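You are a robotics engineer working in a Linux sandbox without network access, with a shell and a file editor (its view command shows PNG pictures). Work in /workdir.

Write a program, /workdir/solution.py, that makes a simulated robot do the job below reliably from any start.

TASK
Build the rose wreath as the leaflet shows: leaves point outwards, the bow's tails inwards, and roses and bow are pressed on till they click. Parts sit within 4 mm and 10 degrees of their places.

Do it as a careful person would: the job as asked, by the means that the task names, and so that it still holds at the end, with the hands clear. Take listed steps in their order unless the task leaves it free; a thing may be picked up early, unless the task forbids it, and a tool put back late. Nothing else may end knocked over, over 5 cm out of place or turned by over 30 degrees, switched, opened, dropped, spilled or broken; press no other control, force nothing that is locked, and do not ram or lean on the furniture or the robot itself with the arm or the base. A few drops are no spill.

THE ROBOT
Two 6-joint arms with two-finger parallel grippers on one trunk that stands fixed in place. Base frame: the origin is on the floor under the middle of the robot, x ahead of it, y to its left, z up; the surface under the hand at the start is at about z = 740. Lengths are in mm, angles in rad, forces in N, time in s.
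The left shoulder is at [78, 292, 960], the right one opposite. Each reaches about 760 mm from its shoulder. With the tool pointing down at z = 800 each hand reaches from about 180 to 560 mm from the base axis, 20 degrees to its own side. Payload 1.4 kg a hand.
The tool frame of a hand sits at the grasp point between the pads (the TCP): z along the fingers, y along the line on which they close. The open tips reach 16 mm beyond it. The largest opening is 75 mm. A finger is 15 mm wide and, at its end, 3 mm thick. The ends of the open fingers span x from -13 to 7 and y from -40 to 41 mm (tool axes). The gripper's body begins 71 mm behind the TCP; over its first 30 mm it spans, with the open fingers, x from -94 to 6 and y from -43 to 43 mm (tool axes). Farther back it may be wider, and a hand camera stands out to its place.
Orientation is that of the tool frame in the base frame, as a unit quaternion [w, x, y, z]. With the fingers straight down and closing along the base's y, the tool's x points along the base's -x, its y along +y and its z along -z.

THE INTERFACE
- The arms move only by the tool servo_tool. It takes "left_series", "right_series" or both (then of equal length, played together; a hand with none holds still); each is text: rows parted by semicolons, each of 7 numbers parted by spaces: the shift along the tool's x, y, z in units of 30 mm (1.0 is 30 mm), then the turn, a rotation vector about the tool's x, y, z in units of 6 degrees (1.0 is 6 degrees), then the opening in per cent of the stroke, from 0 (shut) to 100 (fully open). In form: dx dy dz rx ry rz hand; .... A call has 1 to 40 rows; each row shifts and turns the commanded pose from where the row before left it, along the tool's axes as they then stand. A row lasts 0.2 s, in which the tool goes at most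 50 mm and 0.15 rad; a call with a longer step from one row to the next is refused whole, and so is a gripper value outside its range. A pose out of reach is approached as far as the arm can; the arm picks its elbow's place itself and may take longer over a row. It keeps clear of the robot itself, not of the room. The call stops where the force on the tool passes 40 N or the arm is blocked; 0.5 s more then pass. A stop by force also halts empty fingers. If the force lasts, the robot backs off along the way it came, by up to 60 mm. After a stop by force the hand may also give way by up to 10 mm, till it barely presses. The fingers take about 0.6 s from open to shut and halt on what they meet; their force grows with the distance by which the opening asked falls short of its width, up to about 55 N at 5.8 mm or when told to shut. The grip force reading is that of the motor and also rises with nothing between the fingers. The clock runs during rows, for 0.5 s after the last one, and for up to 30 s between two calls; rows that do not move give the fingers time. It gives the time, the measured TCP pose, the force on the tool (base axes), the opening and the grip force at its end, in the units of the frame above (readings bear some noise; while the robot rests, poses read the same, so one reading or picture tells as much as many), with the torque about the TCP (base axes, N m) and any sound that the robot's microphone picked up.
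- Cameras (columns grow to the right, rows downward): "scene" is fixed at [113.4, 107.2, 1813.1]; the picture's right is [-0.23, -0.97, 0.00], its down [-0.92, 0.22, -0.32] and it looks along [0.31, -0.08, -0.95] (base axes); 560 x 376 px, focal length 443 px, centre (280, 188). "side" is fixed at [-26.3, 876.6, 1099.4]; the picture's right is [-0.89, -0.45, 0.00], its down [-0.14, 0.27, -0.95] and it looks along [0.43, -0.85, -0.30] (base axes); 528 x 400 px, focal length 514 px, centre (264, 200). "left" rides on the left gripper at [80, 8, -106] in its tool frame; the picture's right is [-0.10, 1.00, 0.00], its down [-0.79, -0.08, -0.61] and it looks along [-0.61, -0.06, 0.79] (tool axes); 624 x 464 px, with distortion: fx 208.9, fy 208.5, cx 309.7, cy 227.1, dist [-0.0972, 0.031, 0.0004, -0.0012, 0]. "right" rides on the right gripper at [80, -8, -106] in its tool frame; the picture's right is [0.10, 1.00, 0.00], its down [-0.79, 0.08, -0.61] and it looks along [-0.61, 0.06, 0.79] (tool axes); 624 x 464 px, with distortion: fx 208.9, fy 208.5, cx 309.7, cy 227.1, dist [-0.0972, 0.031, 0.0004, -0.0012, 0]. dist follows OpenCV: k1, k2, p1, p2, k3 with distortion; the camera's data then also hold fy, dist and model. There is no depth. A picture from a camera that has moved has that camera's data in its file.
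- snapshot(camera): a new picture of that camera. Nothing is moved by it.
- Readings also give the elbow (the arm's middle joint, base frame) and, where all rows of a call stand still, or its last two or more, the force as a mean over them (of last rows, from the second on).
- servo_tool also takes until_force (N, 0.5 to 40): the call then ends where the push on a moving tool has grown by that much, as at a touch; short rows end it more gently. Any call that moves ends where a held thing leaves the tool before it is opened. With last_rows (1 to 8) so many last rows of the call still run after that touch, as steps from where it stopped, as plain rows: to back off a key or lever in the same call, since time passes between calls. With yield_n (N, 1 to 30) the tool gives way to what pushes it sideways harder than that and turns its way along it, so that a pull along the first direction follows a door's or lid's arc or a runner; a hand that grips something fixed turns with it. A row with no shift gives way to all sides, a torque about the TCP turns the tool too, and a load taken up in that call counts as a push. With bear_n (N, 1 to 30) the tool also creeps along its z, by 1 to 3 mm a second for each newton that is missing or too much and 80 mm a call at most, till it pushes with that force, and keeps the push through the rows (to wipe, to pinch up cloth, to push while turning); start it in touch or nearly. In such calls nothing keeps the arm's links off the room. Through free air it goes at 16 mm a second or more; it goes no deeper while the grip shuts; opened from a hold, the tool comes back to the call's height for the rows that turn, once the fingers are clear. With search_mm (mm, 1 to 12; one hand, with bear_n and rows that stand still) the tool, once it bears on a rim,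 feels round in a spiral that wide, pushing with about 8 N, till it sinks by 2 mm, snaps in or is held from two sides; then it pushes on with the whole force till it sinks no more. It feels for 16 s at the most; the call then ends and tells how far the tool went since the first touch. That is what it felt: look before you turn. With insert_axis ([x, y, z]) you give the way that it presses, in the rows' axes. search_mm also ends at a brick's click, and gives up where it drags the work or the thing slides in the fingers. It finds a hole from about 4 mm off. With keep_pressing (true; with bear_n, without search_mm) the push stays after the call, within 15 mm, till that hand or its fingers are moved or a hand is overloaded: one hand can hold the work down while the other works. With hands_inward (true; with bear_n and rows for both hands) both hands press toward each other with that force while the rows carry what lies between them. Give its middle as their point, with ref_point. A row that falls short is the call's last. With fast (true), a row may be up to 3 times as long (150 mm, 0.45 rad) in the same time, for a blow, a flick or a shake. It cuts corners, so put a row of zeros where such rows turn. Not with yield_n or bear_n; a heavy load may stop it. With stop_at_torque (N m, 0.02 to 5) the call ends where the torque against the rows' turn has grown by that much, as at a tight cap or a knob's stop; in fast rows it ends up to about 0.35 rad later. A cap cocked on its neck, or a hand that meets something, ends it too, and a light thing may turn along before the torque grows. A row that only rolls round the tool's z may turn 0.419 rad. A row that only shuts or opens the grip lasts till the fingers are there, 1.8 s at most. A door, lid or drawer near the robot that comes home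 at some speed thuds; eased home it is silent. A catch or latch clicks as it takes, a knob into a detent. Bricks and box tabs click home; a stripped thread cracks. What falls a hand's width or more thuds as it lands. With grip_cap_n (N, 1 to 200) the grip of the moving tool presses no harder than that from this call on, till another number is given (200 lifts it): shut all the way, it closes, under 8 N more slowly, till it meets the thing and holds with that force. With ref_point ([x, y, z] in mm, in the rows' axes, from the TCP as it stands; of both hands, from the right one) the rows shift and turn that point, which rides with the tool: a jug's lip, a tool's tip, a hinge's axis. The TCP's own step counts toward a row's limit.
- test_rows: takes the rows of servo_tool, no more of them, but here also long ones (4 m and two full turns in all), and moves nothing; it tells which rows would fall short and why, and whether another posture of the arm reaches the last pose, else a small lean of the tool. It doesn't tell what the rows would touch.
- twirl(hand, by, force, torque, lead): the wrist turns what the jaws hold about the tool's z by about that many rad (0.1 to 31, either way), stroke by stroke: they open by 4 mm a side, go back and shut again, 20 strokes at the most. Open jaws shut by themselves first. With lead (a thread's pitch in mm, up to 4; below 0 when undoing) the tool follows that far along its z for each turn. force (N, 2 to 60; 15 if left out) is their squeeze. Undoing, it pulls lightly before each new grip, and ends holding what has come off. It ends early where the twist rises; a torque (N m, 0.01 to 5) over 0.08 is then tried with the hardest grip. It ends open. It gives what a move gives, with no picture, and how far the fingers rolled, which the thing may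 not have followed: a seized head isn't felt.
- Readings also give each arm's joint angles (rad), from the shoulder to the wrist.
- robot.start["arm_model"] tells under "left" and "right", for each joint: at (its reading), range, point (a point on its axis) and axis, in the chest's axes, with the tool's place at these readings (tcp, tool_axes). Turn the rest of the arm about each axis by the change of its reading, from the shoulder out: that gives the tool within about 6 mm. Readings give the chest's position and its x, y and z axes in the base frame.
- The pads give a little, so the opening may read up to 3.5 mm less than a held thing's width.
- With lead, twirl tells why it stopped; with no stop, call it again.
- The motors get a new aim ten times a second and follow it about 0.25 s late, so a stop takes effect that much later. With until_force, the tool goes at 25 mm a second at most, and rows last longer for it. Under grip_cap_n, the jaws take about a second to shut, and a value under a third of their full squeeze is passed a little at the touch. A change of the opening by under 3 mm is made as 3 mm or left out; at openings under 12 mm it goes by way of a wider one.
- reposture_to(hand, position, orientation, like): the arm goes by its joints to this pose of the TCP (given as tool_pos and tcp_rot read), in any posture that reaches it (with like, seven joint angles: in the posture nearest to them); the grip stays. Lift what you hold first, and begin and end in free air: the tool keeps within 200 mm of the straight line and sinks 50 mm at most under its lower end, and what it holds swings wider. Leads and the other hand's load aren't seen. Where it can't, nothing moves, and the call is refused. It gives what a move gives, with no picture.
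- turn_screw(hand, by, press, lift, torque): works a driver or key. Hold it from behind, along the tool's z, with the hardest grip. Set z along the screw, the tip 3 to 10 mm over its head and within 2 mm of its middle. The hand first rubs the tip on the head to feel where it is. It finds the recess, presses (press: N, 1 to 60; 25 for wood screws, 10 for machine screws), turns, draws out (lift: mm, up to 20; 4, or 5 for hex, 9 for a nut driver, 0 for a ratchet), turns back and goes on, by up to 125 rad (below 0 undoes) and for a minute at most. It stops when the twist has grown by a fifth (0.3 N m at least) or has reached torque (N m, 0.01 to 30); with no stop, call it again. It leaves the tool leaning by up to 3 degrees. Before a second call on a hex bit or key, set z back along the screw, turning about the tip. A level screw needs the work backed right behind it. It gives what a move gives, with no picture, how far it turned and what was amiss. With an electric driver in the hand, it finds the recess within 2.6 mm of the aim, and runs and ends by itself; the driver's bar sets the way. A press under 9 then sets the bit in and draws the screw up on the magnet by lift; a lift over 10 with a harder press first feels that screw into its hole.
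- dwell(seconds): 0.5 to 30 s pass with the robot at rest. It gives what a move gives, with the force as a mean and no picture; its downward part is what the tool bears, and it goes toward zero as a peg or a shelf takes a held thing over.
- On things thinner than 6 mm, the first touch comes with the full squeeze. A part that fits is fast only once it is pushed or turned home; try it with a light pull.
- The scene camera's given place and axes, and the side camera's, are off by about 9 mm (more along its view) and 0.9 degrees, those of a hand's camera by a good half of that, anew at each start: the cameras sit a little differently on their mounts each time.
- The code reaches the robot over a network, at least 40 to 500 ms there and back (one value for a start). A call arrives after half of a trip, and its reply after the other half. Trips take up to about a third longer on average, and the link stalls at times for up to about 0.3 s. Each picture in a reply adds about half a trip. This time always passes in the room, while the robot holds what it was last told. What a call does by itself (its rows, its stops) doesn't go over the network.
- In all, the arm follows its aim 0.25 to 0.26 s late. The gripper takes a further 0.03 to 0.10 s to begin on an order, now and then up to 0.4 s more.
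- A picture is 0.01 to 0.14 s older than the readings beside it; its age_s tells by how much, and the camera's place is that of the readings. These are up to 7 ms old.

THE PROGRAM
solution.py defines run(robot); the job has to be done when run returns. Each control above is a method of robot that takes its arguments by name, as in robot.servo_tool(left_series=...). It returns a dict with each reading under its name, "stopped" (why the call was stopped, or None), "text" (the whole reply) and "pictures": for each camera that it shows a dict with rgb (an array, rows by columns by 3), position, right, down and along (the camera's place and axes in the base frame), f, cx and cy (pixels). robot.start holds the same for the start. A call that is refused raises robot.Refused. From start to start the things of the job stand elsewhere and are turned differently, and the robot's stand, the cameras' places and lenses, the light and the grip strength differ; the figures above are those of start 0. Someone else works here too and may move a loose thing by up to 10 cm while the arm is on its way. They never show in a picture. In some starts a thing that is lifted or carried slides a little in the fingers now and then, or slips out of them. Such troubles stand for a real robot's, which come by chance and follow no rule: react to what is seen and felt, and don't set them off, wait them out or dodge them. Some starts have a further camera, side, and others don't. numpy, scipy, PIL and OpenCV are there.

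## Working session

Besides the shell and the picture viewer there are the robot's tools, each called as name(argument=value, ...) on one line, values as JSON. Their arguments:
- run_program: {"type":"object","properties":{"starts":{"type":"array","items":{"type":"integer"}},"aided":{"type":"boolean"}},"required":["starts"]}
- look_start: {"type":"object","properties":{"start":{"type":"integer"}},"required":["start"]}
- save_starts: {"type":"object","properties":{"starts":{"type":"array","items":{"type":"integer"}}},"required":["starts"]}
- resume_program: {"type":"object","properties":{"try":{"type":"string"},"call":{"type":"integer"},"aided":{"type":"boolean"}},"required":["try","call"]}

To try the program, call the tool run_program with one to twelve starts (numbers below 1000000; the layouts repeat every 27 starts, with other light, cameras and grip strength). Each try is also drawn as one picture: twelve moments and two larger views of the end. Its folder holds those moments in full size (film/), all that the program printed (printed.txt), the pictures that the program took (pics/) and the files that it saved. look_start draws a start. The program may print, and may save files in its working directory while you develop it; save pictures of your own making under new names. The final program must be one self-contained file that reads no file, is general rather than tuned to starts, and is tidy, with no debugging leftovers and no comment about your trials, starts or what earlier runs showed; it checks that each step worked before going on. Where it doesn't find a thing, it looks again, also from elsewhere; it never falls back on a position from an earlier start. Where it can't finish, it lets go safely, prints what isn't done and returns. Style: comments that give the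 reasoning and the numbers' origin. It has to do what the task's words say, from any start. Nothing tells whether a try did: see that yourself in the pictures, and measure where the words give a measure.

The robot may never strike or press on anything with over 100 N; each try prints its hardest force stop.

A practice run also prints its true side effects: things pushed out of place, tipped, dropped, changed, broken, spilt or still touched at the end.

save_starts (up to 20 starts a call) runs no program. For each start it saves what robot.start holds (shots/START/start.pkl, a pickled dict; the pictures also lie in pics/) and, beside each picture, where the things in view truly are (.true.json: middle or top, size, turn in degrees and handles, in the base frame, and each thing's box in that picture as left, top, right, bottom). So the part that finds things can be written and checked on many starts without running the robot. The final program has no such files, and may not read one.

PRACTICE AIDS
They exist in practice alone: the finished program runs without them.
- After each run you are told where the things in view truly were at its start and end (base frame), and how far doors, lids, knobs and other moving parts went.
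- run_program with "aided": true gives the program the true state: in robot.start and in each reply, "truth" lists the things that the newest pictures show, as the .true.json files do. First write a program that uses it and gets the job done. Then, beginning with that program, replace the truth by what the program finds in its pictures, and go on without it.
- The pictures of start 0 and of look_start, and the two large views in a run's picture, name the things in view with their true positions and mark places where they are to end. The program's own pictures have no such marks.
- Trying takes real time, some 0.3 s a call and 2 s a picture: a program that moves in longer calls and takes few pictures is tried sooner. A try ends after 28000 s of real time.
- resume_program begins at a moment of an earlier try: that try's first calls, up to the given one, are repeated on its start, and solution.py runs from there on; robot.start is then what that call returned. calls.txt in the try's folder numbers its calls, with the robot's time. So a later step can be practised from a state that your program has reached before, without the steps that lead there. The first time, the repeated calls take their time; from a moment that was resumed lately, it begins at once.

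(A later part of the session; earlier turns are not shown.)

```bash
cd /workdir && cat src/a_base.py src/b_arm.py src/c_vision.py
```

```text
import cv2
import numpy as np
from scipy.spatial.transform import Rotation

# Lengths are in mm and angles in rad; a pose is a 4x4 matrix.
DEG = np.pi / 180
UP = np.array([0.0, 0.0, 1.0])
TOOL_DOWN = np.diag([-1.0, 1.0, -1.0])  # fingers straight down, closing along the base's y


# ---------------------------------------------------------------- geometry

def rot(vector):
    return cv2.Rodrigues(np.asarray(vector, float))[0]


def rotvec(R):
    return Rotation.from_matrix(R).as_rotvec()


def rot_x(angle):
    return rot([angle, 0, 0])


def rot_y(angle):
    return rot([0, angle, 0])


def rot_z(angle):
    return rot([0, 0, angle])


def pose(R=None, p=(0, 0, 0)):
    T = np.eye(4)
    if R is not None:
        T[:3, :3] = R
    T[:3, 3] = p
    return T


def inv(T):
    return pose(T[:3, :3].T, -T[:3, :3].T @ T[:3, 3])


def apply(T, points):
    return np.asarray(points, float) @ T[:3, :3].T + T[:3, 3]


def shifted(T, offset):
    return pose(T[:3, :3], T[:3, 3] + offset)


def unit(v):
    return v / np.maximum(np.linalg.norm(v, axis=-1, keepdims=True), 1e-9)


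def wrap(angle):
    return (angle + np.pi) % (2 * np.pi) - np.pi


def gap(A, B):
    """Distance and angle between two poses."""
    return np.linalg.norm(A[:3, 3] - B[:3, 3]), np.linalg.norm(rotvec(A[:3, :3].T @ B[:3, :3]))


def between(A, B, share):
    turn = rot(rotvec(B[:3, :3] @ A[:3, :3].T) * share)
    return pose(turn @ A[:3, :3], A[:3, 3] + share * (B[:3, 3] - A[:3, 3]))


class Kinematics:
    """One arm: a yaw joint, three parallel pitch joints, a sideways wrist joint and a roll."""

    JOINTS = [0, 1, 3, 4, 5, 6]  # the third of the seven readings is always zero
    SQUARE = np.array([0, 0, 1, 1, 1, 0]) * np.pi / 2  # arm straight ahead, tool straight down

    def __init__(self, model, chest):
        self.at = np.array(model["at"])[self.JOINTS]
        self.points = np.array(model["point"])[self.JOINTS] + chest
        self.axes = unit(np.array(model["axis"])[self.JOINTS])
        self.tool = pose(Rotation.from_matrix(np.array(model["tool_axes"]).T).as_matrix(), np.array(model["tcp"]) + chest)
        self.low, self.high = np.array(model["range"])[self.JOINTS].T
        # Restate the arm in its square posture, in which the inverse has a closed form.
        tool, self.points, axes = self.chain(self.SQUARE)
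        self.at, self.axes, self.tool = self.SQUARE, np.round(axes), pose(TOOL_DOWN, tool[:3, 3])
        self.signs = self.axes.sum(1)
        self.foot = self.points[0, :2]
        wrist = np.array([self.points[5, 0], self.foot[1], self.points[4, 2]])
        self.wrist_in_tool = apply(inv(self.tool), wrist)
        plane = np.c_[self.points[1:4, 0] - self.foot[0], self.points[1:4, 2]]
        self.shoulder = plane[0]
        self.links = np.array([plane[1] - plane[0], plane[2] - plane[1], [wrist[0] - self.foot[0], wrist[2]] - plane[2]])

    def chain(self, q):
        """The tool's pose, and a point on and the direction of each joint's axis."""
        T, points, axes = np.eye(4), [], []
        for point, axis, angle in zip(self.points, self.axes, q - self.at):
            points.append(apply(T, point))
            axes.append(T[:3, :3] @ axis)
            R = rot(axis * angle)
            T = T @ pose(R, point - R @ point)
        return T @ self.tool, np.array(points), np.array(axes)

    def forward(self, q):
        return self.chain(q)[0]

    def jacobian(self, q):
        T, points, axes = self.chain(q)
        return np.vstack([np.cross(axes, T[:3, 3] - points).T, axes.T])

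    def inverse(self, T):
        """Joint angles for one pose or a stack of them; NaN where the arm is too short."""
        R, p = T[..., :3, :3], T[..., :3, 3]
        wrist = p + R @ self.wrist_in_tool
        dx, dy = wrist[..., 0] - self.foot[0], wrist[..., 1] - self.foot[1]
        azimuth = np.arctan2(dy, dx)
        c, s = np.cos(azimuth)[..., None], np.sin(azimuth)[..., None]
        M = R @ TOOL_DOWN
        row_x, row_y, row_z = c * M[..., 0, :] + s * M[..., 1, :], c * M[..., 1, :] - s * M[..., 0, :], M[..., 2, :]
        lean = -np.arcsin(np.clip(row_y[..., 2], -1, 1))
        pitch = np.arctan2(row_x[..., 2], row_z[..., 2])
        roll = np.arctan2(row_y[..., 0], row_y[..., 1])
        lengths = np.linalg.norm(self.links, axis=1)
        rests = np.arctan2(self.links[:, 0], self.links[:, 1])
        out = np.hypot(dx, dy) - lengths[2] * np.sin(rests[2] + pitch) - self.shoulder[0]
        up = wrist[..., 2] - lengths[2] * np.cos(rests[2] + pitch) - self.shoulder[1]
        with np.errstate(invalid="ignore"):
            bend = np.arccos((out ** 2 + up ** 2 - lengths[0] ** 2 - lengths[1] ** 2) / (2 * lengths[0] * lengths[1]))
        upper = np.arctan2(out, up) - np.arctan2(lengths[1] * np.sin(bend), lengths[0] + lengths[1] * np.cos(bend))
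        first, second = upper - rests[0], bend - rests[1] + rests[0]
        return np.stack([azimuth, first, second, pitch - first - second, lean, roll], -1) * self.signs + self.at

    def margin(self, q):
        """How far the joints are from their stops, and the elbow from stretched out (below 0: out of reach)."""
        stretched = self.at[2] - np.arctan2(*self.links[1]) + np.arctan2(*self.links[0])
        room = np.minimum(np.minimum(q - self.low, self.high - q).min(-1), (q[..., 2] - stretched - 0.3) / 2)
        return np.nan_to_num(room, nan=-1.0)
class Arm:
    """Moves one arm to within a millimetre by its readings, in spite of the friction in its joints."""

    # A joint only starts once its command leads by enough to break its friction, so it rests within a band
    # round the command.  Half widths and middles (reading minus command), from slow to-and-fro steps.
    BAND = np.array([9.0, 25.0, 17.0, 12.0, 9.0, 11.0]) / 1000
    BIAS = np.array([0.0, 0.0, 6.0, -3.0, 0.0, 0.0]) / 1000
    STILL = np.array([0.5, 0.5, 0.6, 1.0, 1.2, 3.0]) / 1000  # smaller joint moves (0.2 mm at the tool) are left out

    def __init__(self, robot, side):
        self.robot, self.side = robot, side
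        self.kin = Kinematics(robot.start["arm_model"][side], np.array(robot.start["chest position"]))
        self.band, self.bias = self.BAND.copy(), self.BIAS.copy()
        self.heading = np.zeros(6)  # the way each joint last moved
        self.opening = 100.0
        self.take(robot.start)
        self.command = self.kin.forward(self.q)

    def take(self, reply):
        self.reply = reply
        w, x, y, z = reply[self.side + "_tcp_rot"]
        self.read = pose(Rotation.from_quat([x, y, z, w]).as_matrix(), reply[self.side + "_tool_pos"])
        self.width = reply[self.side + "_width"]
        self.q = self.kin.inverse(self.read)

    def rows(self, poses, openings):
        rows = []
        for T, opening in zip(poses, openings):
            step = inv(self.command) @ T
            rows.append([*step[:3, 3] / 30, *rotvec(step[:3, :3]) / (6 * DEG), opening])
            self.command = T
        return "; ".join(" ".join(f"{value:.5f}" for value in row) for row in rows)

    def send(self, poses, **options):
        for first in range(0, len(poses), 40):
            part = poses[first:first + 40]
            series = self.rows(part, [self.opening] * len(part))
            self.take(self.robot.servo_tool(**{self.side + "_series": series}, **options))
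            if self.reply["stopped"]:
                break
        return self.reply

    def follow(self, path, settle=3, **options):
        """Run through joint postures, each command leading by the friction band of the way its joint moves."""
        start, before = self.q, self.q
        aim, heading = self.kin.inverse(self.command), self.heading.copy()
        poses, run = [], np.zeros(6)
        for q in path:
            moves = np.abs(q - before) > self.STILL
            way = np.where(moves, np.sign(q - before), heading)
            run = np.where(way == heading, run, 0) + np.where(moves, np.abs(q - before), 0)
            heading = way
            aim = np.where(moves, q - self.bias + heading * self.band, aim)
            before = np.where(moves, q, before)
            T, last = self.kin.forward(aim), poses[-1] if poses else self.command
            distance, angle = gap(last, T)
            count = int(max(distance / 48, angle / 0.145)) + 1  # a row's limits: 50 mm and 0.15 rad
            poses += [between(last, T, (i + 1) / count) for i in range(count)]
        self.send(poses + poses[-1:] * settle, **options)
        return start, heading, run

    def learn(self, start, heading, run):
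        """Where a joint has slid, its rest against the command shows that edge of the band."""
        slid = (run > 0) & ((np.abs(self.q - start) > 0.002) | (run > 0.02))
        miss = np.where(slid, self.q - self.kin.inverse(self.command) - self.bias + heading * self.band, 0)
        turned = slid & (heading == -self.heading)
        band = np.clip(self.band - np.where(turned, heading * miss * 0.25, 0), 0.5 * self.BAND, 1.6 * self.BAND)
        self.bias += miss + heading * (band - self.band)
        self.band = band
        self.heading = np.where(slid, heading, self.heading)

    def line(self, T, step=40.0):
        distance, angle = gap(self.read, T)
        count = int(max(distance / step, angle / 0.12)) + 1
        return self.kin.inverse(np.array([between(self.read, T, (i + 1) / count) for i in range(count)]))

    def go(self, T, step=40.0, settle=3):
        self.learn(*self.follow(self.line(T, step), settle))
# ---------------------------------------------------------------- pictures

def ramp(x, zero, one):
    return np.clip((x - zero) / (one - zero), 0, 1)


class View:
    """One picture, the pose of its camera, and how much each pixel looks like each material."""

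    def __init__(self, picture, T=None, wood=(0.19, -0.33)):
        self.rgb = picture["rgb"].astype(np.float32)
        self.size = np.array(self.rgb.shape[1::-1])
        self.focal = np.array([picture["f"], picture.get("fy", picture["f"])])
        self.centre = np.array([picture["cx"], picture["cy"]])
        self.dist = np.array(picture.get("dist", [0] * 5), float)
        axes = np.array([picture["right"], picture["down"], picture["along"]]).T
        self.given = pose(Rotation.from_matrix(axes).as_matrix(), picture["position"])
        self.T = self.given if T is None else T
        self.hidden = np.zeros(self.rgb.shape[:2], np.float32)
        # Log colour ratios do not change with brightness; the bare table top sets their zero, which removes the cast.
        log = np.log(cv2.GaussianBlur(self.rgb, (0, 0), 0.6) + 5)
        red, blue, self.light = log[..., 0] - log[..., 1], log[..., 2] - log[..., 1], log[..., 1]
        table = (red > 0.04) & (red < 0.4) & (red - blue > 0.3) & (blue > -0.75) & (self.light > 4.2)
        self.wood = (np.median(red[table]), np.median(blue[table])) if table.mean() > 0.03 else wood
        self.red, self.blue = red - self.wood[0], blue - self.wood[1]
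        self.maps = {}

    def material(self, name):
        if name not in self.maps:
            red, blue = self.red, self.blue
            if name == "green":
                like = ramp(red + 0.45 * np.clip(blue, 0, 1), -0.12, -0.36)
            elif name == "orange":
                like = ramp(red, 0.15, 0.45) * ramp(blue, -0.1, -0.5)
            elif name == "red":
                like = ramp(red, 0.3, 0.7) * ramp(blue, -0.1, 0.15)
            elif name == "grey":
                like = ramp(blue, 0.12, 0.26) * ramp(np.abs(red + 0.2), 0.3, 0.17) * ramp(self.light, 3.3, 3.9)
            elif name == "brass":
                like = ramp(red - blue, -0.25, 0.3)
            else:
                like = ramp(self.light - cv2.blur(self.light, (15, 15)), -0.15, -0.6)
            self.maps[name] = like.astype(np.float32)
        return self.maps[name]

    def pixels(self, local):
        """Pixels of points given in the camera's own frame."""
        xy = local[..., :2] / np.maximum(local[..., 2:], 1.0)
        x, y = xy[..., 0], xy[..., 1]
        r2 = np.minimum(x * x + y * y, 6.0)
        k1, k2, p1, p2, _ = self.dist
        bent = xy * (1 + r2 * (k1 + k2 * r2))[..., None]
        bent += np.stack([2 * p1 * x * y + p2 * (r2 + 2 * x * x), p1 * (r2 + 2 * y * y) + 2 * p2 * x * y], -1)
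        return bent * self.focal + self.centre

    def project(self, points):
        return self.pixels((np.asarray(points, float) - self.T[:3, 3]) @ self.T[:3, :3])

    def rays(self, pixels):
        K = np.array([[self.focal[0], 0, self.centre[0]], [0, self.focal[1], self.centre[1]], [0, 0, 1]])
        xy = cv2.undistortPointsIter(np.reshape(pixels, (-1, 1, 2)).astype(float), K, self.dist, None, None,
                                     (cv2.TERM_CRITERIA_COUNT, 20, 0))[:, 0]
        return unit(np.c_[xy, np.ones(len(xy))] @ self.T[:3, :3].T)

    def on_plane(self, pixels, height):
        rays = self.rays(pixels)
        return self.T[:3, 3] + rays * ((height - self.T[2, 3]) / np.minimum(rays[:, 2:], -1e-3))

    def inside(self, pixels, border=2):
        return ((pixels > border) & (pixels < self.size - 1 - border)).all(-1)


def sample(image, pixels):
    pixels = np.asarray(pixels, np.float32)
    flat = pixels if pixels.ndim == 3 else pixels[:, None]
    values = cv2.remap(image, flat, None, cv2.INTER_LINEAR, borderMode=cv2.BORDER_REPLICATE)
    return values if pixels.ndim == 3 else values[:, 0]


class Shape:
    """A rigid thing as triangle meshes, each of one material, from which its outline in any view follows."""

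    def __init__(self, pieces, spacing=2.0):
        self.materials = sorted({material for material, _, _ in pieces})
        self.convex = len(pieces) == 1
        offsets = np.cumsum([0] + [len(points) for _, points, _ in pieces])
        self.vertices = np.vstack([points for _, points, _ in pieces]).astype(float)
        self.faces = np.vstack([np.array(faces) + offset for (_, _, faces), offset in zip(pieces, offsets)])
        self.face_material = np.concatenate([[self.materials.index(m)] * len(faces) for m, _, faces in pieces])
        self.inlaid = np.isin(np.array(self.materials)[self.face_material], ["brass", "dark"])  # always seen on top
        corners = self.vertices[self.faces]
        self.middles = corners.mean(1)
        self.normals = unit(np.cross(corners[:, 1] - corners[:, 0], corners[:, 2] - corners[:, 0]))
        sides = {}
        for face, triangle in enumerate(self.faces):
            for a, b in zip(triangle, np.roll(triangle, 1)):
                sides.setdefault((min(a, b), max(a, b)), []).append(face)
        marks = []  # points along every edge that can be an outline: an open border or a fold
        for (a, b), faces in sides.items():
            if len(faces) == 1 or self.normals[faces[0]] @ self.normals[faces[1]] < 0.9999:
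                count = max(1, round(np.linalg.norm(self.vertices[a] - self.vertices[b]) / spacing))
                marks += [(a, b, (i + 0.5) / count, faces[0], faces[-1]) for i in range(count)]
        a, b, share, first, second = (np.array(column) for column in zip(*marks))
        along = self.vertices[b] - self.vertices[a]
        self.abs = a, b, share  #DEV
        self.marks, self.mark_faces = self.vertices[a] + along * share[:, None], np.c_[first, second]
        self.tangents = unit(along)
        self.lengths = np.linalg.norm(along, axis=1) / np.maximum(1, np.round(np.linalg.norm(along, axis=1) / spacing))
        self.middle = (self.vertices.min(0) + self.vertices.max(0)) / 2

    def draw(self, view, T, image, corner=(0, 0), scale=1.0, value=None):
        """Paint the shape, far faces first; a pixel gets its material's number, counted from 1."""
        local = apply(inv(view.T) @ T, self.vertices)
        pixels = np.clip((view.pixels(local) - corner) * scale * 16, -1e5, 1e5).round().astype(np.int32)[self.faces]
        depth = np.linalg.norm(local, axis=1)[self.faces].mean(1)
        order = np.argsort(self.inlaid * 1000.0 - depth)
        for face in order[(local[:, 2] > 5)[self.faces[order]].all(1)]:
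            cv2.fillConvexPoly(image, pixels[face], value or int(self.face_material[face]) + 1, cv2.LINE_8, 4)
        return image

    def outline(self, view, T):
        """Visible outline marks: their numbers, pixels, outward normals and materials."""
        to_camera = inv(view.T) @ T
        eye = inv(to_camera)[:3, 3]
        facing = (((eye - self.middles) * self.normals).sum(1) > 0)[self.mark_faces]
        chosen = np.flatnonzero((facing[:, 0] != facing[:, 1]) | (self.mark_faces[:, 0] == self.mark_faces[:, 1]))
        local = apply(to_camera, self.marks[chosen])
        pixels = view.pixels(local)
        seen = view.inside(pixels) & (local[:, 2] > 15)
        chosen, local, pixels = chosen[seen], local[seen], pixels[seen]
        if not len(chosen):
            return chosen, pixels, pixels, chosen
        faces = self.mark_faces[chosen, 0]
        tangents = self.tangents[chosen]
        along = unit(view.pixels(local + 0.1 * tangents @ to_camera[:3, :3].T) - pixels)
        normals = along[:, ::-1] * [1, -1]
        inward = unit(self.middles[faces] - self.marks[chosen]) @ to_camera[:3, :3].T
        normals *= -np.sign(((view.pixels(local + 0.1 * inward) - pixels) * normals).sum(1))[:, None]
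        materials = self.face_material[faces]
        if self.convex:
            return chosen, pixels, normals, materials
        corner, scale = pixels.min(0) - 4, 3.0
        image = self.draw(view, T, np.zeros(((pixels.max(0) + 4 - corner) * scale).astype(int)[::-1], np.uint8), corner, scale)
        inner, outer = (image[tuple(((pixels + step * normals - corner) * scale).round().astype(int).T[::-1])] for step in (-0.4, 1.0))
        seen = (inner == materials + 1) & (outer != inner)
        return chosen[seen], pixels[seen], normals[seen], materials[seen]


def find_edges(view, like, pixels, normals, reach):
    """Along each normal, the offset in pixels at which the material ends, and how clearly it does."""
    steps = np.arange(-reach - 3, reach + 3.01, 0.5)
    lines = pixels[:, None] + steps[:, None] * normals[:, None]
    total = np.cumsum(np.pad(sample(like, lines), ((0, 0), (1, 0))), 1)
    inner, outer = (total[:, 6:-7] - total[:, :-13]) / 6, (total[:, 13:] - total[:, 7:-6]) / 6
    drop = inner - outer
    best = np.argmax(drop * np.exp(-0.5 * (steps[6:-6] / reach) ** 2), 1)
    rows = np.arange(len(best))
    offset, clear = steps[6:-6][best], drop[rows, best]
    # The exact edge is where the colours just inside and just outside are mixed half and half.
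    across = np.arange(-2.5, 2.51, 0.5)
    for _ in range(2):
        colours = sample(view.rgb, pixels[:, None] + (offset[:, None] + across)[..., None] * normals[:, None])
        inside, outside = colours[:, :3].mean(1), colours[:, -3:].mean(1)
        contrast = ((inside - outside) ** 2).sum(1)
        mix = ((colours - outside[:, None]) * (inside - outside)[:, None]).sum(2) / np.maximum(contrast, 1)[:, None]
        offset = offset + np.clip(np.clip(mix[:, 2:-2], -0.1, 1.1).sum(1) * 0.5 - 1.75, -1, 1)
    found = pixels + offset[:, None] * normals
    free = view.inside(found, 3) & (sample(view.hidden, found) < 0.01) & (sample(view.hidden, pixels) < 0.01)
    return offset, ramp(clear, 0.2, 0.55) * ramp(np.sqrt(contrast), 6, 25) * free, free


def match(view, shape, T, reach):
    """Compare a shape's outline with a picture.

    Gives for each mark its place, the gradient (pixels per mm) of its move along the normal, the offset to the
    edge found, that edge's clearness, the mark's length in pixels and whether nothing hides it."""
    chosen, pixels, normals, materials = shape.outline(view, T)
    offsets, clear, free = np.zeros(len(chosen)), np.zeros(len(chosen)), np.zeros(len(chosen), bool)
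    for number in np.unique(materials):
        own = materials == number
        offsets[own], clear[own], free[own] = find_edges(view, view.material(shape.materials[number]), pixels[own], normals[own], reach)
    points = apply(T, shape.marks[chosen])
    moves = (view.project(points + 0.05 * np.eye(3)[:, None]) - pixels) / 0.05
    lengths = np.linalg.norm(np.einsum("kni,nk->ni", moves, shape.tangents[chosen] @ T[:3, :3].T), axis=1) * shape.lengths[chosen]
    shape.chosen = chosen  #DEV
    return points, (moves * normals).sum(2).T, offsets, clear, lengths, free
```

```bash
cd /workdir && cat dev.py shapes0.py ba.py ba_run.py cal1.py cal2.py truth.py plot.py build.py; cat exps/e4.py
```

```text
from lib import *
import pickle,glob,json
from montage import montage
from plot import panel
np.set_printoptions(precision=2,suppress=True,linewidth=200)
def load(run):
    return pickle.load(open(f'/workdir/runs/{run}/data.pkl','rb'))
def bgr(rgb): return np.ascontiguousarray(rgb[...,::-1])
def KD(p): return np.array([[p['f'],0,p['cx']],[0,p.get('fy',p['f']),p['cy']],[0,0,1]]),np.array(p.get('dist',[0]*5),float)
def camT(p):
    return pose(Rotation.from_matrix(np.array([p['right'],p['down'],p['along']]).T).as_matrix(),p['position'])
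def proj(p,X,T=None):
    T=camT(p) if T is None else T
    return cv2.projectPoints(apply(inv(T),np.reshape(X,(-1,3))),np.zeros(3),np.zeros(3),*KD(p))[0].reshape(-1,2)
def zoom(p,X,size,W=400,T=None,ret=False):
    "virtual upright view centred on X, size mm across"
    T=camT(p) if T is None else T
    d=np.array(X)-T[:3,3]; D=np.linalg.norm(d); z=d/D
    up=UP if abs(z[2])<0.97 else T[:3,1]
    x=unit(np.cross(z,up)); y=np.cross(z,x)
    R=np.array([x,y,z])@T[:3,:3]; F=W*D/size
    K2=np.array([[F,0,W/2],[0,F,W/2],[0,0,1]])
    m1,m2=cv2.initUndistortRectifyMap(*KD(p),R,K2,(W,W),cv2.CV_32FC1)
    im=cv2.remap(bgr(p['rgb']),m1,m2,cv2.INTER_CUBIC)
    if ret: return im,lambda P:(lambda c:c[:,:2]/c[:,2:]*F+W/2)((np.reshape(P,(-1,3))-T[:3,3])@np.array([x,y,z]).T)
    return im
def box_dir(p,box,T=None):
    T=camT(p) if T is None else T
    u=cv2.undistortPoints(np.array([[[(box[0]+box[2])/2,(box[1]+box[3])/2]]],float),*KD(p)).ravel()
    return T[:3,:3]@unit(np.r_[u,1])
def gamma(im,g=0.6): return (255*(im/255.)**g).astype(np.uint8)
from dev import *
from scipy.spatial import ConvexHull
def hull(material,points):
    points=np.array(points,float); h=ConvexHull(points); F=h.simplices.copy()
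    flip=(np.cross(points[F[:,1]]-points[F[:,0]],points[F[:,2]]-points[F[:,0]])*h.equations[:,:3]).sum(1)<0
    F[flip]=F[flip][:,::-1]
    return material,points,F
def box(material,lo,hi): return hull(material,[[x,y,z] for x in(lo[0],hi[0]) for y in(lo[1],hi[1]) for z in(lo[2],hi[2])])
def board(w=260,h=230): 
    return Shape([('grey',np.array([[-w/2,-h/2,0],[w/2,-h/2,0],[w/2,h/2,0],[-w/2,h/2,0]]),[[0,1,2],[0,2,3]])],6)
def show(view,items,scale=2,reach=0,flip=True):
    im=cv2.resize(bgr(view.rgb.astype(np.uint8)),None,fx=scale,fy=scale,interpolation=cv2.INTER_CUBIC)
    im[cv2.resize(view.hidden,None,fx=scale,fy=scale)>0.5]//=2
    for sh,T in items:
        c,px,n,m=sh.outline(view,T)
        for p in px: cv2.circle(im,tuple((((p+.5)*scale-.5)*16).astype(int)),12,(255,0,255),-1,cv2.LINE_AA,4)
    return im[::-1,::-1] if flip else im
from cal2 import *
PAR=dict(Ri=62.2,Ro=96.,H=14.,gap=0.2,rc=79.2,a0=4.8,a1=9.3,Ld=11.,cd=1.2,cb=1.2,b0=5.5,b1=10.,Ls=11.3,cs=1.0,pr=3.,ph=8.,pR=79.3,pa=23.,sR=86.,sw=3.3,sd=1.6,la=26.5,lpR=79.3,lsR=86.,
 i1=34.6,i2=21.,i3=8.,i4=-8.,i5=-20.5,k1=34.6,k2=21.,k3=8.,k4=-8.,k5=-20.5,cy=69.,bw=260.,bh=230.,bt=14.)
def ring(r,z,n=12,c=(0,0)): return [[c[0]+r*np.cos(a),c[1]+r*np.sin(a),z] for a in np.arange(n)*2*np.pi/n]
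def prism(material,*layers):
    n=len(layers[0]); P=np.vstack(layers); F=[]
    for k in range(len(layers)-1):
        for i in range(n): j=(i+1)%n; F+=[[k*n+i,k*n+j,k*n+n+j],[k*n+i,k*n+n+j,k*n+n+i]]
    o=n*(len(layers)-1)
    for i in range(1,n-1): F+=[[0,i+1,i],[o,o+i,o+i+1]]
    F=np.array(F); vol=(np.cross(P[F[:,0]],P[F[:,1]])*P[F[:,2]]).sum()
    return material,P,F if vol>0 else F[:,::-1]
def arc_pieces(p,looped):
    # frame: ring centre, arc along +x, z=0 underside; dovetail at -45deg, socket at +45deg
    pol=lambda r,a:np.array([r*np.cos(a*DEG),r*np.sin(a*DEG)])
    D=lambda u,v,a:(rot_z(a*DEG)@[u,-v,0])[:2]
    up=lambda pts,z:np.c_[np.array(pts),np.full(len(pts),z)]
    H=p['H']; rc=p['rc']; g=p['gap']; out=[]
    A=[p[('k' if looped else 'i')+str(i)] for i in range(2,6)]
    inner=[D(np.sqrt(p['Ri']**2-p['Ls']**2),p['Ls'],45)]+[pol(p['Ri'],a) for a in A]+[D(p['Ri'],-g,-45)]
    outer=[D(np.sqrt(p['Ro']**2-p['Ls']**2),p['Ls'],45)]+[pol(p['Ro'],a) for a in A]+[D(p['Ro'],-g,-45)]
    for i in range(len(inner)-1):
        a,b=[np.arctan2(o[1],o[0])/DEG for o in outer[i:i+2]]
        poly=[inner[i],outer[i]]+[pol(p['Ro'],a+(b-a)*s) for s in(.25,.5,.75)]+[outer[i+1],inner[i+1]]
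        out.append(prism('green',up(poly,0),up(poly,H)))
    dove=lambda c:[D(rc-p['a0']+c,-g,-45),D(rc+p['a0']-c,-g,-45),D(rc+p['a1']-1.5*c,p['Ld']-c,-45),D(rc-p['a1']+1.5*c,p['Ld']-c,-45)]
    out.append(prism('green',up(dove(p['cb']),0),up(dove(0),1.5),up(dove(0),H-1.5),up(dove(p['cd']),H)))
    for s,R,e in((-1,p['Ri'],inner[0]),(1,p['Ro'],outer[0])):
        jaw=lambda c:[D(R,g,45),D(rc+s*(p['b0']+c),g,45),D(rc+s*(p['b1']+c),p['Ls'],45),e]
        out.append(prism('green',up(jaw(0),0),up(jaw(0),H-1.5),up(jaw(p['cs']),H)))
    for R,a in([(p['lpR'],0)] if looped else [(p['pR'],p['pa']),(p['pR'],-p['pa'])]):
        c=pol(R,a); out.append(prism('brass',ring(p['pr'],H+.01,12,c),ring(p['pr'],H+p['ph']-1,12,c),ring(p['pr']-1,H+p['ph'],12,c)))
    for R,a in([(p['lsR'],p['la']),(p['lsR'],-p['la'])] if looped else [(p['sR'],0)]):
        out.append(('dark',up([D(R+u*p['sd'],v*p['sw'],a) for u,v in((-1,1),(1,1),(1,-1),(-1,-1))],H+.02),[[0,1,2],[0,2,3]]))
    return out
_edges=edges
def edges(v,sh,T,reach):
    if v.rgb.dtype!=np.uint8: return _edges(v,sh,T,reach)
    import copy; w=copy.copy(v); w.rgb=v.rgb.astype(np.float32); w.maps={k:v.maps[k].astype(np.float32)/255 for k in sh.materials}
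    return _edges(w,sh,T,reach)
from ba import *
names=list(PAR); p=dict(PAR); NS=len(names)
def pieces(kind,p): return [box('grey',[-p['bw']/2,-p['bh']/2,0],[p['bw']/2,p['bh']/2,p['bt']])] if kind=='board' else arc_pieces(p,kind=='loop')
def shape_and_grad(kind,p):
    sh=Shape(pieces(kind,p),6 if kind=='board' else 1.5); a,b,s=sh.abs; D=[]
    for n in names:
        V=(np.vstack([x[1] for x in pieces(kind,{**p,n:p[n]+1e-3})])-sh.vertices)/1e-3
        D.append(V[a]*(1-s[:,None])+V[b]*s[:,None])
    return sh,np.array(D).transpose(1,2,0)
objs={}; pics=[]
for run in('007_start0','007_start4','007_start21'):
    m,ch,L=load(run); x,Ts=pickle.load(open(f'tmp/cal_{run}.pkl','rb'))
    for b in range(2): i=2*NP+3*b; objs[run,b]=dict(kind='board',T=pose(rot_z(x[i+2]),[x[i],x[i+1],740]))
    arcs={}
    for i,l in enumerate(L):
        if not i: continue
        keys=[(run,0),(run,1)]
        for t in l['truth']:
            if 'arc' in t['name'] and t['tilt']==0:
                key=(run,tuple(t['centre'])); keys.append(key); lo='loop' in t['name']
                c=np.array([69.+16.5*lo,-1.3,11])
                objs.setdefault(key,dict(kind='loop' if lo else 'plain',T=pose(rot_z((t['yaw']+90)*DEG),t['centre']).dot(pose(None,-c)),c=c,t=t))
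        v=View(l['pic'],Ts[i]); hide(v); [v.material(n) for n in('green','grey','brass','dark')]; v.red=v.blue=v.light=None
        v.rgb=v.rgb.astype(np.uint8); v.maps={k:(m_*255).astype(np.uint8) for k,m_ in v.maps.items()}; v.hidden=v.hidden.astype(np.uint8)
        pics.append(dict(v=v,keys=keys,T0=Ts[i],run=run,i=i))
oi={k:NS+3+6*i for i,k in enumerate(objs)}; ci=NS+3+6*len(objs); N=ci+6*len(pics); off=np.zeros(3)
def skew(v): return np.array([[0,-v[2],v[1]],[v[2],0,-v[0]],[-v[1],v[0],0]])
for it,reach in enumerate((14,14,10,8,6,4,3,3,2,2,2,2)):
    S={k:shape_and_grad(k,p) for k in('board','plain','loop')}
    H=np.zeros((N,N)); g=np.zeros(N); res={k:[] for k in S}
    def add(idx,Jm,r,w):
        H[np.ix_(idx,idx)]+=Jm.T@(Jm*w[:,None]); g[idx]+=Jm.T@(w*r)
    add(np.arange(NS),np.eye(NS),np.array([PAR[n]-p[n] for n in names]),np.full(NS,1/(0.02 if it<4 else 2)**2))
    add(NS+np.arange(3),np.eye(3),-off,np.full(3,1/4.))
    for k,o in objs.items():
        T=o['T']; idx=oi[k]+np.arange(6); z=740 if o['kind']=='board' or o['t']['foot_top_z'][0]<745 else 740+p['bt']
        rv=rotvec(T[:3,:3]@rot_z(-np.arctan2(T[1,0],T[0,0])))
        add(idx[2:5],np.eye(3),np.r_[z-T[2,3],-rv[:2]],np.array([100,1e7,1e7]))
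        if o['kind']!='board':
            c=o['c']+[off[0]+off[2]*(o['kind']=='loop'),off[1],0]; d=T[:3,:3]@c
            Jm=np.zeros((3,9)); Jm[:2,:6]=np.c_[np.eye(3),-skew(d)][:2]; Jm[2,5]=1; Jm[:2,6:8]=T[:2,:2]; Jm[:2,8]=T[:2,0]*(o['kind']=='loop')
            add(np.r_[idx,NS+np.arange(3)],Jm,np.r_[(o['t']['centre']-apply(T,c))[:2],wrap((o['t']['yaw']+90)*DEG-np.arctan2(T[1,0],T[0,0]))],np.array([10,10,4e4]))
    for j,pc in enumerate(pics):
        v=pc['v']; cj=ci+6*j+np.arange(6)
        add(cj,np.eye(6),np.r_[pc['T0'][:3,3]-v.T[:3,3],rotvec(pc['T0'][:3,:3]@v.T[:3,:3].T)],1/np.array([8,8,8,.02,.02,.02])**2)
        pc['H']=np.zeros((6,6))
        for k in pc['keys']:
            o=objs[k]; sh,D=S[o['kind']]; T=o['T']; dist=np.linalg.norm(apply(T,sh.middle)-v.T[:3,3])
            if o['kind']!='board' and dist>330: continue
            P,G,r,w=edges(v,sh,T,reach)
            if len(P)<5: continue
            w=w/(1+(r/(reach/4))**2)/(reach/4)**2*0.3; res[o['kind']]+=list(r[w>0])
            Jc=-np.c_[G,np.cross(P-v.T[:3,3],G)]; pc['H']+=Jc.T@(Jc*w[:,None])
            add(np.r_[np.arange(NS),oi[k]+np.arange(6),cj],np.c_[np.einsum('ni,nik->nk',G@T[:3,:3],D[sh.chosen]),G,np.cross(P-T[:3,3],G),Jc],r,w)
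    dx=np.linalg.solve(H,g)
    for i,n in enumerate(names): p[n]+=dx[i]
    off+=dx[NS:NS+3]
    step=lambda T,d:pose(rot(d[3:])@T[:3,:3],T[:3,3]+d[:3])
    for k,o in objs.items(): o['T']=step(o['T'],dx[oi[k]:oi[k]+6])
    for j,pc in enumerate(pics): pc['v'].T=step(pc['v'].T,dx[ci+6*j:ci+6*j+6])
    print(reach,{k:(len(r),round(float(np.median(np.abs(r))),3)) for k,r in res.items()},flush=True)
sd=np.sqrt(np.diag(np.linalg.inv(H)))
print(' '.join('%s=%.2f(%.2f)'%(n,p[n],sd[i]) for i,n in enumerate(names)),off)
print([(k[0][9:],k[1],o['T'][:2,3].round(1),round(np.arctan2(o['T'][1,0],o['T'][0,0])/DEG,2)) for k,o in objs.items() if o['kind']=='board'])
pickle.dump((p,{(pc['run'],pc['i']):(pc['v'].T,pc['H']) for pc in pics},objs),open('tmp/ba.pkl','wb'))
ims=[]
for run,i in(('007_start4',21),('007_start0',9),('007_start0',5),('007_start21',8)):
    pc=[x for x in pics if(x['run'],x['i'])==(run,i)][0]
    ims.append(show(pc['v'],[(S[objs[k]['kind']][0],objs[k]['T']) for k in pc['keys']],3)[-700:-100,500:1400])
montage(ims,'tmp/a.png',2)
from dev import *
from scipy.optimize import least_squares
def chroma(rgb):
    l=np.log(cv2.GaussianBlur(rgb.astype(np.float32),(0,0),0.7)+6); return l[...,0]-l[...,1],l[...,2]-l[...,1]
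def blobs(m):
    n,lab,st,c=cv2.connectedComponentsWithStats(m.astype(np.uint8))
    return [c[i] for i in range(1,n) if st[i,4]>25 and st[i,0]>2 and st[i,1]>2 and st[i,0]+st[i,2]<622]
def grav(k,q):
    T,P,A=k.chain(q)
    ms=[(1,(P[1]+P[2])/2,1.2),(2,(P[2]+P[3])/2,1.0),(3,P[3],0.4),(4,P[4],0.4),(5,apply(T,[-35,0,-100]),0.7)]
    return np.array([sum(A[j]@np.cross((c-P[j])/1000,[0,0,-9.81*m]) for i,c,m in ms if i>=j) for j in range(6)])
def true_cam(k,l,x):
    mount=inv(l['read'])@camT(l['pic'])
    return k.forward(l['q']+x[:6]+np.r_[0,x[12:16],0]*l['g'])@l['mount']@pose(rot(x[6:9]),x[9:12]*100)
if __name__=='__main__':
  out={}
  for run in('007_start0','007_start4','007_start21'):
    m,ch,L=load(run)
    for side in('left','right'):
        k=Kinematics(m[side],np.array(ch)); S=[l for l in L if l['cam']==side]
        M=np.array([inv(l['read'])@camT(l['pic']) for l in S]); Mm=pose(Rotation.from_matrix(M[:,:3,:3]).mean().as_matrix(),M[:,:3,3].mean(0))
        for l in S:
            l['g']=grav(k,l['q']); l['mount']=inv(l['read'])@camT(l['pic'])
            a,b=chroma(l['pic']['rgb'])
            l['B']={'rose':blobs((a>0.6)&(b<-0.9)),'bow':blobs((a>1)&(b>-0.3)),'leaf':blobs((a<-0.7)&(b<-0.1)&(l['pic']['rgb'][...,1]<90)),'arc':blobs((a<-0.25)&(a>-0.7)&(b<-0.2))}
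        x=np.zeros(16)
        for gate in(30,20,10,6):
            obs=[]
            for l in S:
                T=true_cam(k,l,x);P=[];U=[]
                for t in l['truth']:
                    key=[n for n in l['B'] if n in t['name'].split()[-1] or n in t['name'].split()[0]][0]
                    c=np.array(t['centre'])+[0,0,{'rose':5 if t['tilt']<90 else -5,'leaf':10,'bow':3,'arc':-2}[key]]
                    if not l['B'][key] or 'loop' in t['name'] or apply(inv(T),c)[2]<60: continue
                    u=proj(l['pic'],c,T)[0]; d=np.linalg.norm(np.array(l['B'][key])-u,axis=1)
                    if d.min()<gate and u[1]<200: P.append(c);U.append(l['B'][key][d.argmin()])
                if P: obs.append((l,np.array(P),np.array(U)))
            f=lambda x:np.concatenate([(proj(l['pic'],P,true_cam(k,l,x))-U).ravel() for l,P,U in obs]+[x/np.r_[[.05]*6,[.01]*3,[.04]*3,[.01]*4]])
            r=least_squares(f,x,loss='cauchy',f_scale=2,max_nfev=8); x=r.x
        print(run,side,len(r.fun)//2,np.median(abs(r.fun)).round(2),'dq deg',x[:6]/DEG,'mount',x[6:9]/DEG,x[9:12]*100,'flex',x[12:]*1000, M[:,:3,3].mean(0),M[:,:3,3].std(0))
        out[run,side]=x
  pickle.dump(out,open('tmp/cal1.pkl','wb'))
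from shapes0 import *
from cal1 import grav
import sys
def twist(A,B):  # world twist about origin taking A to B
    D=B@inv(A); return np.r_[D[:3,3],rotvec(D[:3,:3])]
def tw(x): return pose(rot(x[3:]),x[:3])
def mkboard(w,h): return Shape([box('grey',[-w/2,-h/2,0],[w/2,h/2,14])],6)
def hide(v):
    cv2.fillPoly(v.hidden,[np.array([[245,195],[385,195],[480,290],[430,464],[200,464],[140,290]])],1)
def find_boards(v):
    xs,ys=np.meshgrid(np.arange(150,760,2.),np.arange(-520,700,2.),indexing='ij')
    u=v.project(np.dstack([xs,ys,np.full(xs.shape,752.)]))
    g=sample(v.material('grey'),u); wood=(1-g)*(1-sample(v.material('green'),u))
    out=[]
    for lo,hi in((150,700),(-520,0)):
        best=(-1e9,)
        for a in np.arange(-24,25,2)*DEG:
            X,Y=np.meshgrid(np.arange(-90,91)*2.,np.arange(-90,91)*2.,indexing='ij')
            d=np.maximum(abs(X*np.cos(a)+Y*np.sin(a))-130,abs(-X*np.sin(a)+Y*np.cos(a))-115)
            K=((d<0)&(d>-25))*1.-((d>0)&(d<25))*1.
            s=cv2.filter2D(g,-1,K.astype(np.float32),borderType=cv2.BORDER_CONSTANT); s[(ys<lo)|(ys>hi)]=-1e9
            i=np.unravel_index(s.argmax(),s.shape); best=max(best,(s[i],xs[i],ys[i],a))
        out.append(np.array(best[1:]))
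    return out
NP=22
def cam(k,l,x):
    q=l['q']+x[:6]+np.r_[0,x[12:16],0]*l['g']+x[16:22]*l['sg']
    return k.forward(q)@l['mount']@pose(rot(x[6:9]),x[9:12])
SIG=np.r_[[.05]*6,[.008]*3,[3.]*3,[.02]*4,[.004]*6]
def edges(v,shape,T,reach):
    P,G,r,c,ln,fr=match(v,shape,T,reach); return P,G,r,c*np.minimum(ln,6)/6
if __name__=='__main__':
  out={}
  for run in sys.argv[1:]:
    m,ch,L=load(run); vs=View(L[0]['pic']); B=find_boards(vs); dims=np.array([260.,230])
    K={s:Kinematics(m[s],np.array(ch)) for s in('left','right')}
    for l in L[1:]:
        k=K[l['cam']]; l['v']=View(l['pic']); hide(l['v']); l['g']=grav(k,l['q']); l['mount']=inv(l['read'])@l['v'].given
        l['sg']=np.clip((k.inverse(l['cmd'])-l['q'])/(Arm.BAND*0.5),-1,1)
    x=np.r_[np.zeros(2*NP),B[0],B[1],dims]; x0=x.copy(); sig=np.r_[SIG,SIG,20,20,.1,20,20,.1,3,3]
    for reach in(30,30,20,20,12,12,8,6,4,4,3,3):
        H=np.diag(1/sig**2); g=(x0-x)/sig**2; sh=mkboard(*x[-2:]); res=[]
        for l in L[1:]:
            o=NP*(l['cam']=='right'); k=K[l['cam']]; v=l['v']; v.T=cam(k,l,x[o:o+NP])
            D=np.array([twist(v.T,cam(k,l,x[o:o+NP]+1e-5*e))/1e-5 for e in np.eye(NP)]).T
            for b in range(2):
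                i=2*NP+3*b; T=pose(rot_z(x[i+2]),[x[i],x[i+1],740])
                P,G,r,w=edges(v,sh,T,reach)
                if not len(P): continue
                Jm=np.zeros((len(P),len(x))); Jm[:,o:o+NP]=-np.c_[G,np.cross(P,G)]@D
                Jm[:,i:i+2]=G[:,:2]; Jm[:,i+2]=np.cross(P-T[:3,3],G)[:,2]
                Jm[:,-2:]=(G@T[:3,:3])[:,:2]*apply(inv(T),P)[:,:2]/x[-2:]
                w=w/(1+(r/(reach/4))**2)/(reach/2)**2*0.3
                H+=Jm.T@(Jm*w[:,None]); g+=Jm.T@(w*r); res+=list(r[w>0])
        x+=np.linalg.solve(H,g)
    print(run,'med res',np.median(np.abs(res)).round(2),len(res),x[2*NP:]); sd=np.sqrt(np.diag(np.linalg.inv(H)))
    for o in(0,NP):
        y=x[o:o+NP]; print('  dq deg',y[:6]/DEG,'mount',y[6:9]/DEG,y[9:12],'flex',y[12:16]*1000,'lash',y[16:]*1000)
    y=sd; print('  sd deg',y[:6]/DEG,'mount',y[6:9]/DEG,y[9:12],'flex',y[12:16]*1000,'lash',y[16:22]*1000)
    for l in L[1:]: l['T']=cam(K[l['cam']],l,x[NP*(l['cam']=='right'):][:NP]); l['v'].T=l['T']
    Bs=[(sh,pose(rot_z(x[i+2]),[x[i],x[i+1],740])) for i in(2*NP,2*NP+3)]
    montage([show(l['v'],Bs,1) for l in L[1::8]],f'tmp/{run}.png',4,0.7)
    pickle.dump((x,[l.get('T') for l in L]),open(f'tmp/cal_{run}.pkl','wb'))
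import json,glob,sys
def things(s):
    out=[]
    for f in sorted(glob.glob(f'/workdir/shots/{s}/pics/000_*.true.json')):
        for t in json.load(open(f))['things']:
            if not any(t['name']==o['name'] and t['centre']==o['centre'] for o in out): out.append(t)
    return out
if __name__=='__main__':
    for s in map(int,sys.argv[1:]):
        print(s)
        for t in sorted(things(s),key=lambda t:t['name']): print('  ',t['name'],t['centre'],t['yaw'],t['tilt'],{k:v for k,v in t.items() if k not in('name','centre','yaw','tilt','box','size','foot_top_z')} or '')
import cv2,numpy as np
COL=[(200,0,0),(0,0,220),(0,150,0),(0,140,220),(160,0,160),(120,120,0),(0,0,0)]
def panel(series,title='',W=400,H=300,line=False,eq=False):
    "series: list of (x,y)"
    im=np.full((H,W,3),255,np.uint8)
    X=np.concatenate([np.ravel(s[0]) for s in series]);Y=np.concatenate([np.ravel(s[1]) for s in series])
    x0,x1,y0,y1=np.nanmin(X),np.nanmax(X)+1e-9,np.nanmin(Y),np.nanmax(Y)+1e-9
    sx,sy=(W-50)/(x1-x0),(H-45)/(y1-y0)
    if eq: sx=sy=min(sx,sy)
    f=lambda x,y:(int(40+(x-x0)*sx),int(H-22-(y-y0)*sy))
    def ticks(a,b):
        st=10**np.floor(np.log10((b-a)/4)); st*=[m for m in(1,2,5,10) if (b-a)/(st*m)<=8][0]
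        return np.arange(np.ceil(a/st),b/st)*st
    for t in ticks(x0,x1): cv2.line(im,f(t,y0),f(t,y1),(225,)*3); cv2.putText(im,'%g'%round(t,6),(f(t,0)[0]-8,H-6),0,.35,(0,0,0))
    for t in ticks(y0,y1): cv2.line(im,f(x0,t),f(x1,t),(225,)*3); cv2.putText(im,'%g'%round(t,6),(2,f(0,t)[1]+3),0,.35,(0,0,0))
    for k,(x,y) in enumerate(series):
        P=[f(a,b) for a,b in zip(x,y) if np.isfinite(a+b)]
        for p in P: cv2.circle(im,p,2,COL[k%7],-1)
        if line:
            for p,q in zip(P,P[1:]): cv2.line(im,p,q,COL[k%7],1)
    cv2.putText(im,title,(45,14),0,.45,(0,0,0))
    return im
import glob,sys
src=''
for f in sorted(glob.glob('/workdir/src/*.py')): src+=open(f).read().rstrip('\n')+'\n\n\n'
for f in sys.argv[1:]: src+=open(f).read().rstrip('\n')+'\n\n\n'
open('/workdir/solution.py','w').write(src.rstrip('\n')+'\n')
compile(src,'solution.py','exec')
lib=''.join(open(f).read()+'\n\n' for f in sorted(glob.glob('/workdir/src/*.py')))
open('/workdir/lib.py','w').write(lib)
import pickle
def run(robot):
    rng=np.random.default_rng(1); log=[]
    arms={s:Arm(robot,s) for s in('left','right')}
    def goto(a,T):
        qa=a.kin.inverse(a.command); qb=a.kin.inverse(T)
        n=int(np.abs(qb-qa).max()/0.07)+2
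        P=[a.kin.forward(qa+(qb-qa)*(k+1)/n) for k in range(n)]
        lift=max(0,min(835,a.command[2,3],T[2,3])-min(p[2,3] for p in P))
        if lift>3: 
            c=a.command; n=int(max(gap(c,T)[0]/35,gap(c,T)[1]/0.1))+1
            P=[between(c,T,(k+1)/n) for k in range(n)]
            if a.kin.margin(a.kin.inverse(np.array(P))).min()<0.02: return False
        a.send(P+[T]*4); return True
    def park(a):
        s=1 if a.side=='left' else -1
        goto(a,pose(rot_z(s*0.9)@TOOL_DOWN,[200,s*520,930]))
    things=robot.start['truth']
    print(type(things), str(things)[:200])
    if isinstance(things,dict): things=things['things']
    park(arms['left']);park(arms['right'])
    r=robot.snapshot(camera='scene'); log.append(dict(cam='scene',pic=r['pictures']['scene'],truth=r['truth']))
    things=r['truth']
    if isinstance(things,dict): things=things['things']
    for side,a in arms.items():
        n=0
        while n<45:
            t=things[rng.integers(len(things))]; c=np.array(t['centre'])
            az=np.arctan2(c[1]-a.kin.foot[1],c[0]-a.kin.foot[0])
            R=rot_z(az)@rot_y(-rng.uniform(-0.1,0.6))@rot_x(rng.uniform(-.4,.4))@rot_z(rng.uniform(-1.8,1.8))@TOOL_DOWN
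            h=rng.uniform(45,75) if n%3 else rng.uniform(80,200)
            T=pose(R,c-R@np.array([rng.uniform(10,50),rng.uniform(-20,20),h]))
            pts=apply(T,[[0,40,16],[0,-40,16],[-94,45,-71],[-94,-45,-71],[100,20,-90],[100,-20,-90]])
            if a.kin.margin(a.kin.inverse(T))<0.06 or pts[:,2].min()<805 or pts[:,0].max()>660 or pts[:,1].min()<-470 or abs(T[1,3])>480: continue
            if not goto(a,T): continue
            r=robot.snapshot(camera=side); n+=1
            log.append(dict(cam=side,pic=r['pictures'][side],truth=r['truth'],read=a.read,q=a.q,cmd=a.command,aim=t,stopped=a.reply['stopped']))
        park(a)
    pickle.dump((robot.start['arm_model'],robot.start['chest position'],log),open('data.pkl','wb'))
```

View /workdir/start0/pics/000_scene.png

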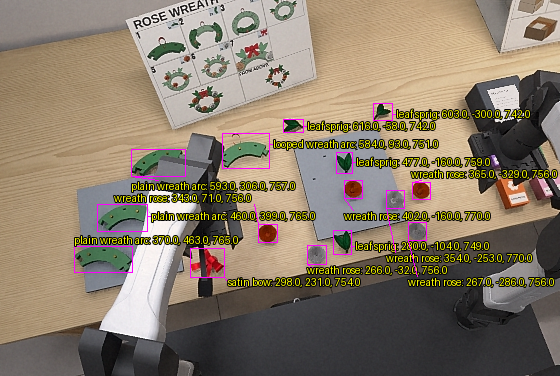

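```bash
cd /workdir && export OMP_NUM_THREADS=1 OPENBLAS_NUM_THREADS=1 && python3 - <<'E'
import re
s=open('ba.py').read()
s=re.sub(r"PAR=dict\(.*?bt=14\.\)","""PAR=dict(Ri=63.,Ro=97.,H=14.,gap=0.1,rc=80.,a0=5.05,a1=8.5,Ld=12.,cd=1.1,cb=1.1,b0=5.6,b1=9.5,Ls=12.,cs=0.4,pr=3.,ph=8.,pR=80.,pa=23.,sR=87.,sw=3.5,sd=1.7,la=28.5,lpR=80.,lsR=87.,
 i1=34.6,i2=21.7,i3=8.5,i4=-8.,i5=-21.2,k1=34.6,k2=21.7,k3=8.5,k4=-8.,k5=-21.2,cy=69.,bw=260.,bh=230.,bt=14.)""",s,flags=re.S)
open('ba.py','w').write(s)
s=open('ba_run.py').read()
s=s.replace("c=np.array([69.+16.5*lo,-1.3,11])","c=np.array([70.+16.5*lo,-3.,11])").replace("(14,14,10,8,6,4,3,3,2,2,2,2)","(24,24,20,16,14,14,10,8,6,4,3,3,2,2,2,2)").replace("it<4","it<8")
s=s.replace("np.full(3,1/4.)","np.full(3,1/100.)")
open('ba_run.py','w').write(s)
E
time python3 ba_run.py; python3 truth.py 0; cat shots/0/pics/000_scene.true.json | head -c 900
```

```text
24 {'board': (26043, 1.376), 'plain': (23893, 8.797), 'loop': (5229, 6.824)}
24 {'board': (26094, 0.595), 'plain': (27675, 1.633), 'loop': (6181, 3.29)}
20 {'board': (25998, 0.6), 'plain': (28932, 1.093), 'loop': (6268, 1.61)}
16 {'board': (25847, 0.524), 'plain': (29954, 0.648), 'loop': (5969, 1.205)}
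14 {'board': (25802, 0.457), 'plain': (30454, 0.449), 'loop': (6370, 0.942)}
14 {'board': (25791, 0.423), 'plain': (31004, 0.41), 'loop': (6166, 0.76)}
10 {'board': (25591, 0.41), 'plain': (31363, 0.38), 'loop': (6489, 0.676)}
8 {'board': (25470, 0.326), 'plain': (31524, 0.325), 'loop': (6226, 0.498)}
6 {'board': (25267, 0.276), 'plain': (31515, 0.292), 'loop': (6534, 0.448)}
4 {'board': (25101, 0.221), 'plain': (32143, 0.252), 'loop': (6186, 0.39)}
3 {'board': (24947, 0.18), 'plain': (32108, 0.232), 'loop': (6472, 0.359)}
3 {'board': (24923, 0.156), 'plain': (32125, 0.219), 'loop': (6409, 0.317)}
2 {'board': (24634, 0.153), 'plain': (31790, 0.213), 'loop': (6401, 0.297)}
2 {'board': (24570, 0.137), 'plain': (31781, 0.209), 'loop': (6403, 0.268)}
2 {'board': (24534, 0.134), 'plain': (31764, 0.207), 'loop': (6406, 0.257)}
2 {'board': (24507, 0.131), 'plain': (31645, 0.206), 'loop': (6409, 0.253)}
Ri=62.92(0.13) Ro=97.34(0.15) H=13.51(0.06) gap=0.03(0.09) rc=80.34(0.13) a0=4.96(0.10) a1=8.52(0.05) Ld=12.34(0.10) cd=1.14(0.13) cb=0.88(0.11) b0=5.59(0.08) b1=9.46(0.15) Ls=11.84(0.12) cs=0.38(0.12) pr=2.82(0.03) ph=8.08(0.10) pR=80.19(0.15) pa=23.13(0.04) sR=87.00(0.17) sw=3.55(0.08) sd=1.75(0.05) la=28.35(0.15) lpR=80.28(0.23) lsR=87.34(0.20) i1=34.60(2.00) i2=21.86(0.19) i3=8.64(0.28) i4=-8.18(0.26) i5=-21.18(0.13) k1=34.60(2.00) k2=21.42(0.71) k3=9.45(0.58) k4=-7.70(0.72) k5=-21.03(0.50) cy=69.00(2.00) bw=260.45(0.28) bh=230.68(0.24) bt=11.33(0.10) [ 3.04 -0.74 -0.99]
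[('0', 0, array([426.9, 402.9]), np.float64(-0.3)), ('0', 1, array([ 423.1, -159.7]), np.float64(-0.4)), ('4', 0, array([525.8, 294.4]), np.float64(7.88)), ('4', 1, array([ 524.2, -312.2]), np.float64(-0.14)), ('21', 0, array([462.4, 482.2]), np.float64(8.88)), ('21', 1, array([ 471.4, -130. ]), np.float64(-1.52))]
0
   leaf sprig [457.0, 239.0, 742.0] 67.0 34 
   leaf sprig [477.0, -160.0, 759.0] 0.0 3 
   leaf sprig [280.0, -104.0, 749.0] 7.0 18 
   leaf sprig [616.0, -58.0, 742.0] 74.0 34 
   leaf sprig [603.0, -300.0, 742.0] -58.0 34 
   looped wreath arc [584.0, 93.0, 751.0] -84.0 0 
   plain wreath arc [593.0, 306.0, 757.0] -77.0 11 
   plain wreath arc [460.0, 399.0, 765.0] -90.0 0 
   plain wreath arc [370.0, 463.0, 765.0] -108.0 0 
   satin bow [298.0, 231.0, 754.0] -148.0 0 
   wreath rose [343.0, 71.0, 756.0] -41.0 0 
   wreath rose [365.0, -329.0, 756.0] 51.0 0 
   wreath rose [402.0, -160.0, 770.0] -90.0 0 
   wreath rose [354.0, -253.0, 770.0] -13.0 0 
   wreath rose [266.0, -32.0, 756.0] 49.0 0 
   wreath rose [267.0, -286.0, 756.0] 55.0 0 
{"time_s": 0.0, "things": [{"name": "looped wreath arc", "centre": [584.0, 93.0, 751.0], "size": [139.0, 88.0, 22.0], "yaw": -84.0, "tilt": 0, "foot_top_z": [740.0, 762.0], "box": [222, 133, 269, 168]}, {"name": "plain wreath arc", "centre": [593.0, 306.0, 757.0], "size": [139.0, 55.0, 22.0], "yaw": -77.0, "tilt": 11, "foot_top_z": [736.0, 778.0], "box": [131, 149, 185, 176]}, {"name": "plain wreath arc", "centre": [460.0, 399.0, 765.0], "size": [139.0, 55.0, 22.0], "yaw": -90.0, "tilt": 0, "foot_top_z": [754.0, 775.0], "box": [97, 204, 147, 231]}, {"name": "plain wreath arc", "centre": [370.0, 463.0, 765.0], "size": [139.0, 55.0, 22.0], "yaw": -108.0, "tilt": 0, "foot_top_z": [754.0, 775.0], "box": [74, 246, 132, 272]},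 {"name": "leaf sprig", "centre": [457.0, 239.0, 742.0], "size": [47.0, 38.0, 32.0], "yaw": 67.0, "tilt": 34, "foot_top_z": [716.0, 768.0]}, {"name": "leaf sprig", "centr
real	0m38.192s
user	0m36.413s
sys	0m1.597s
```

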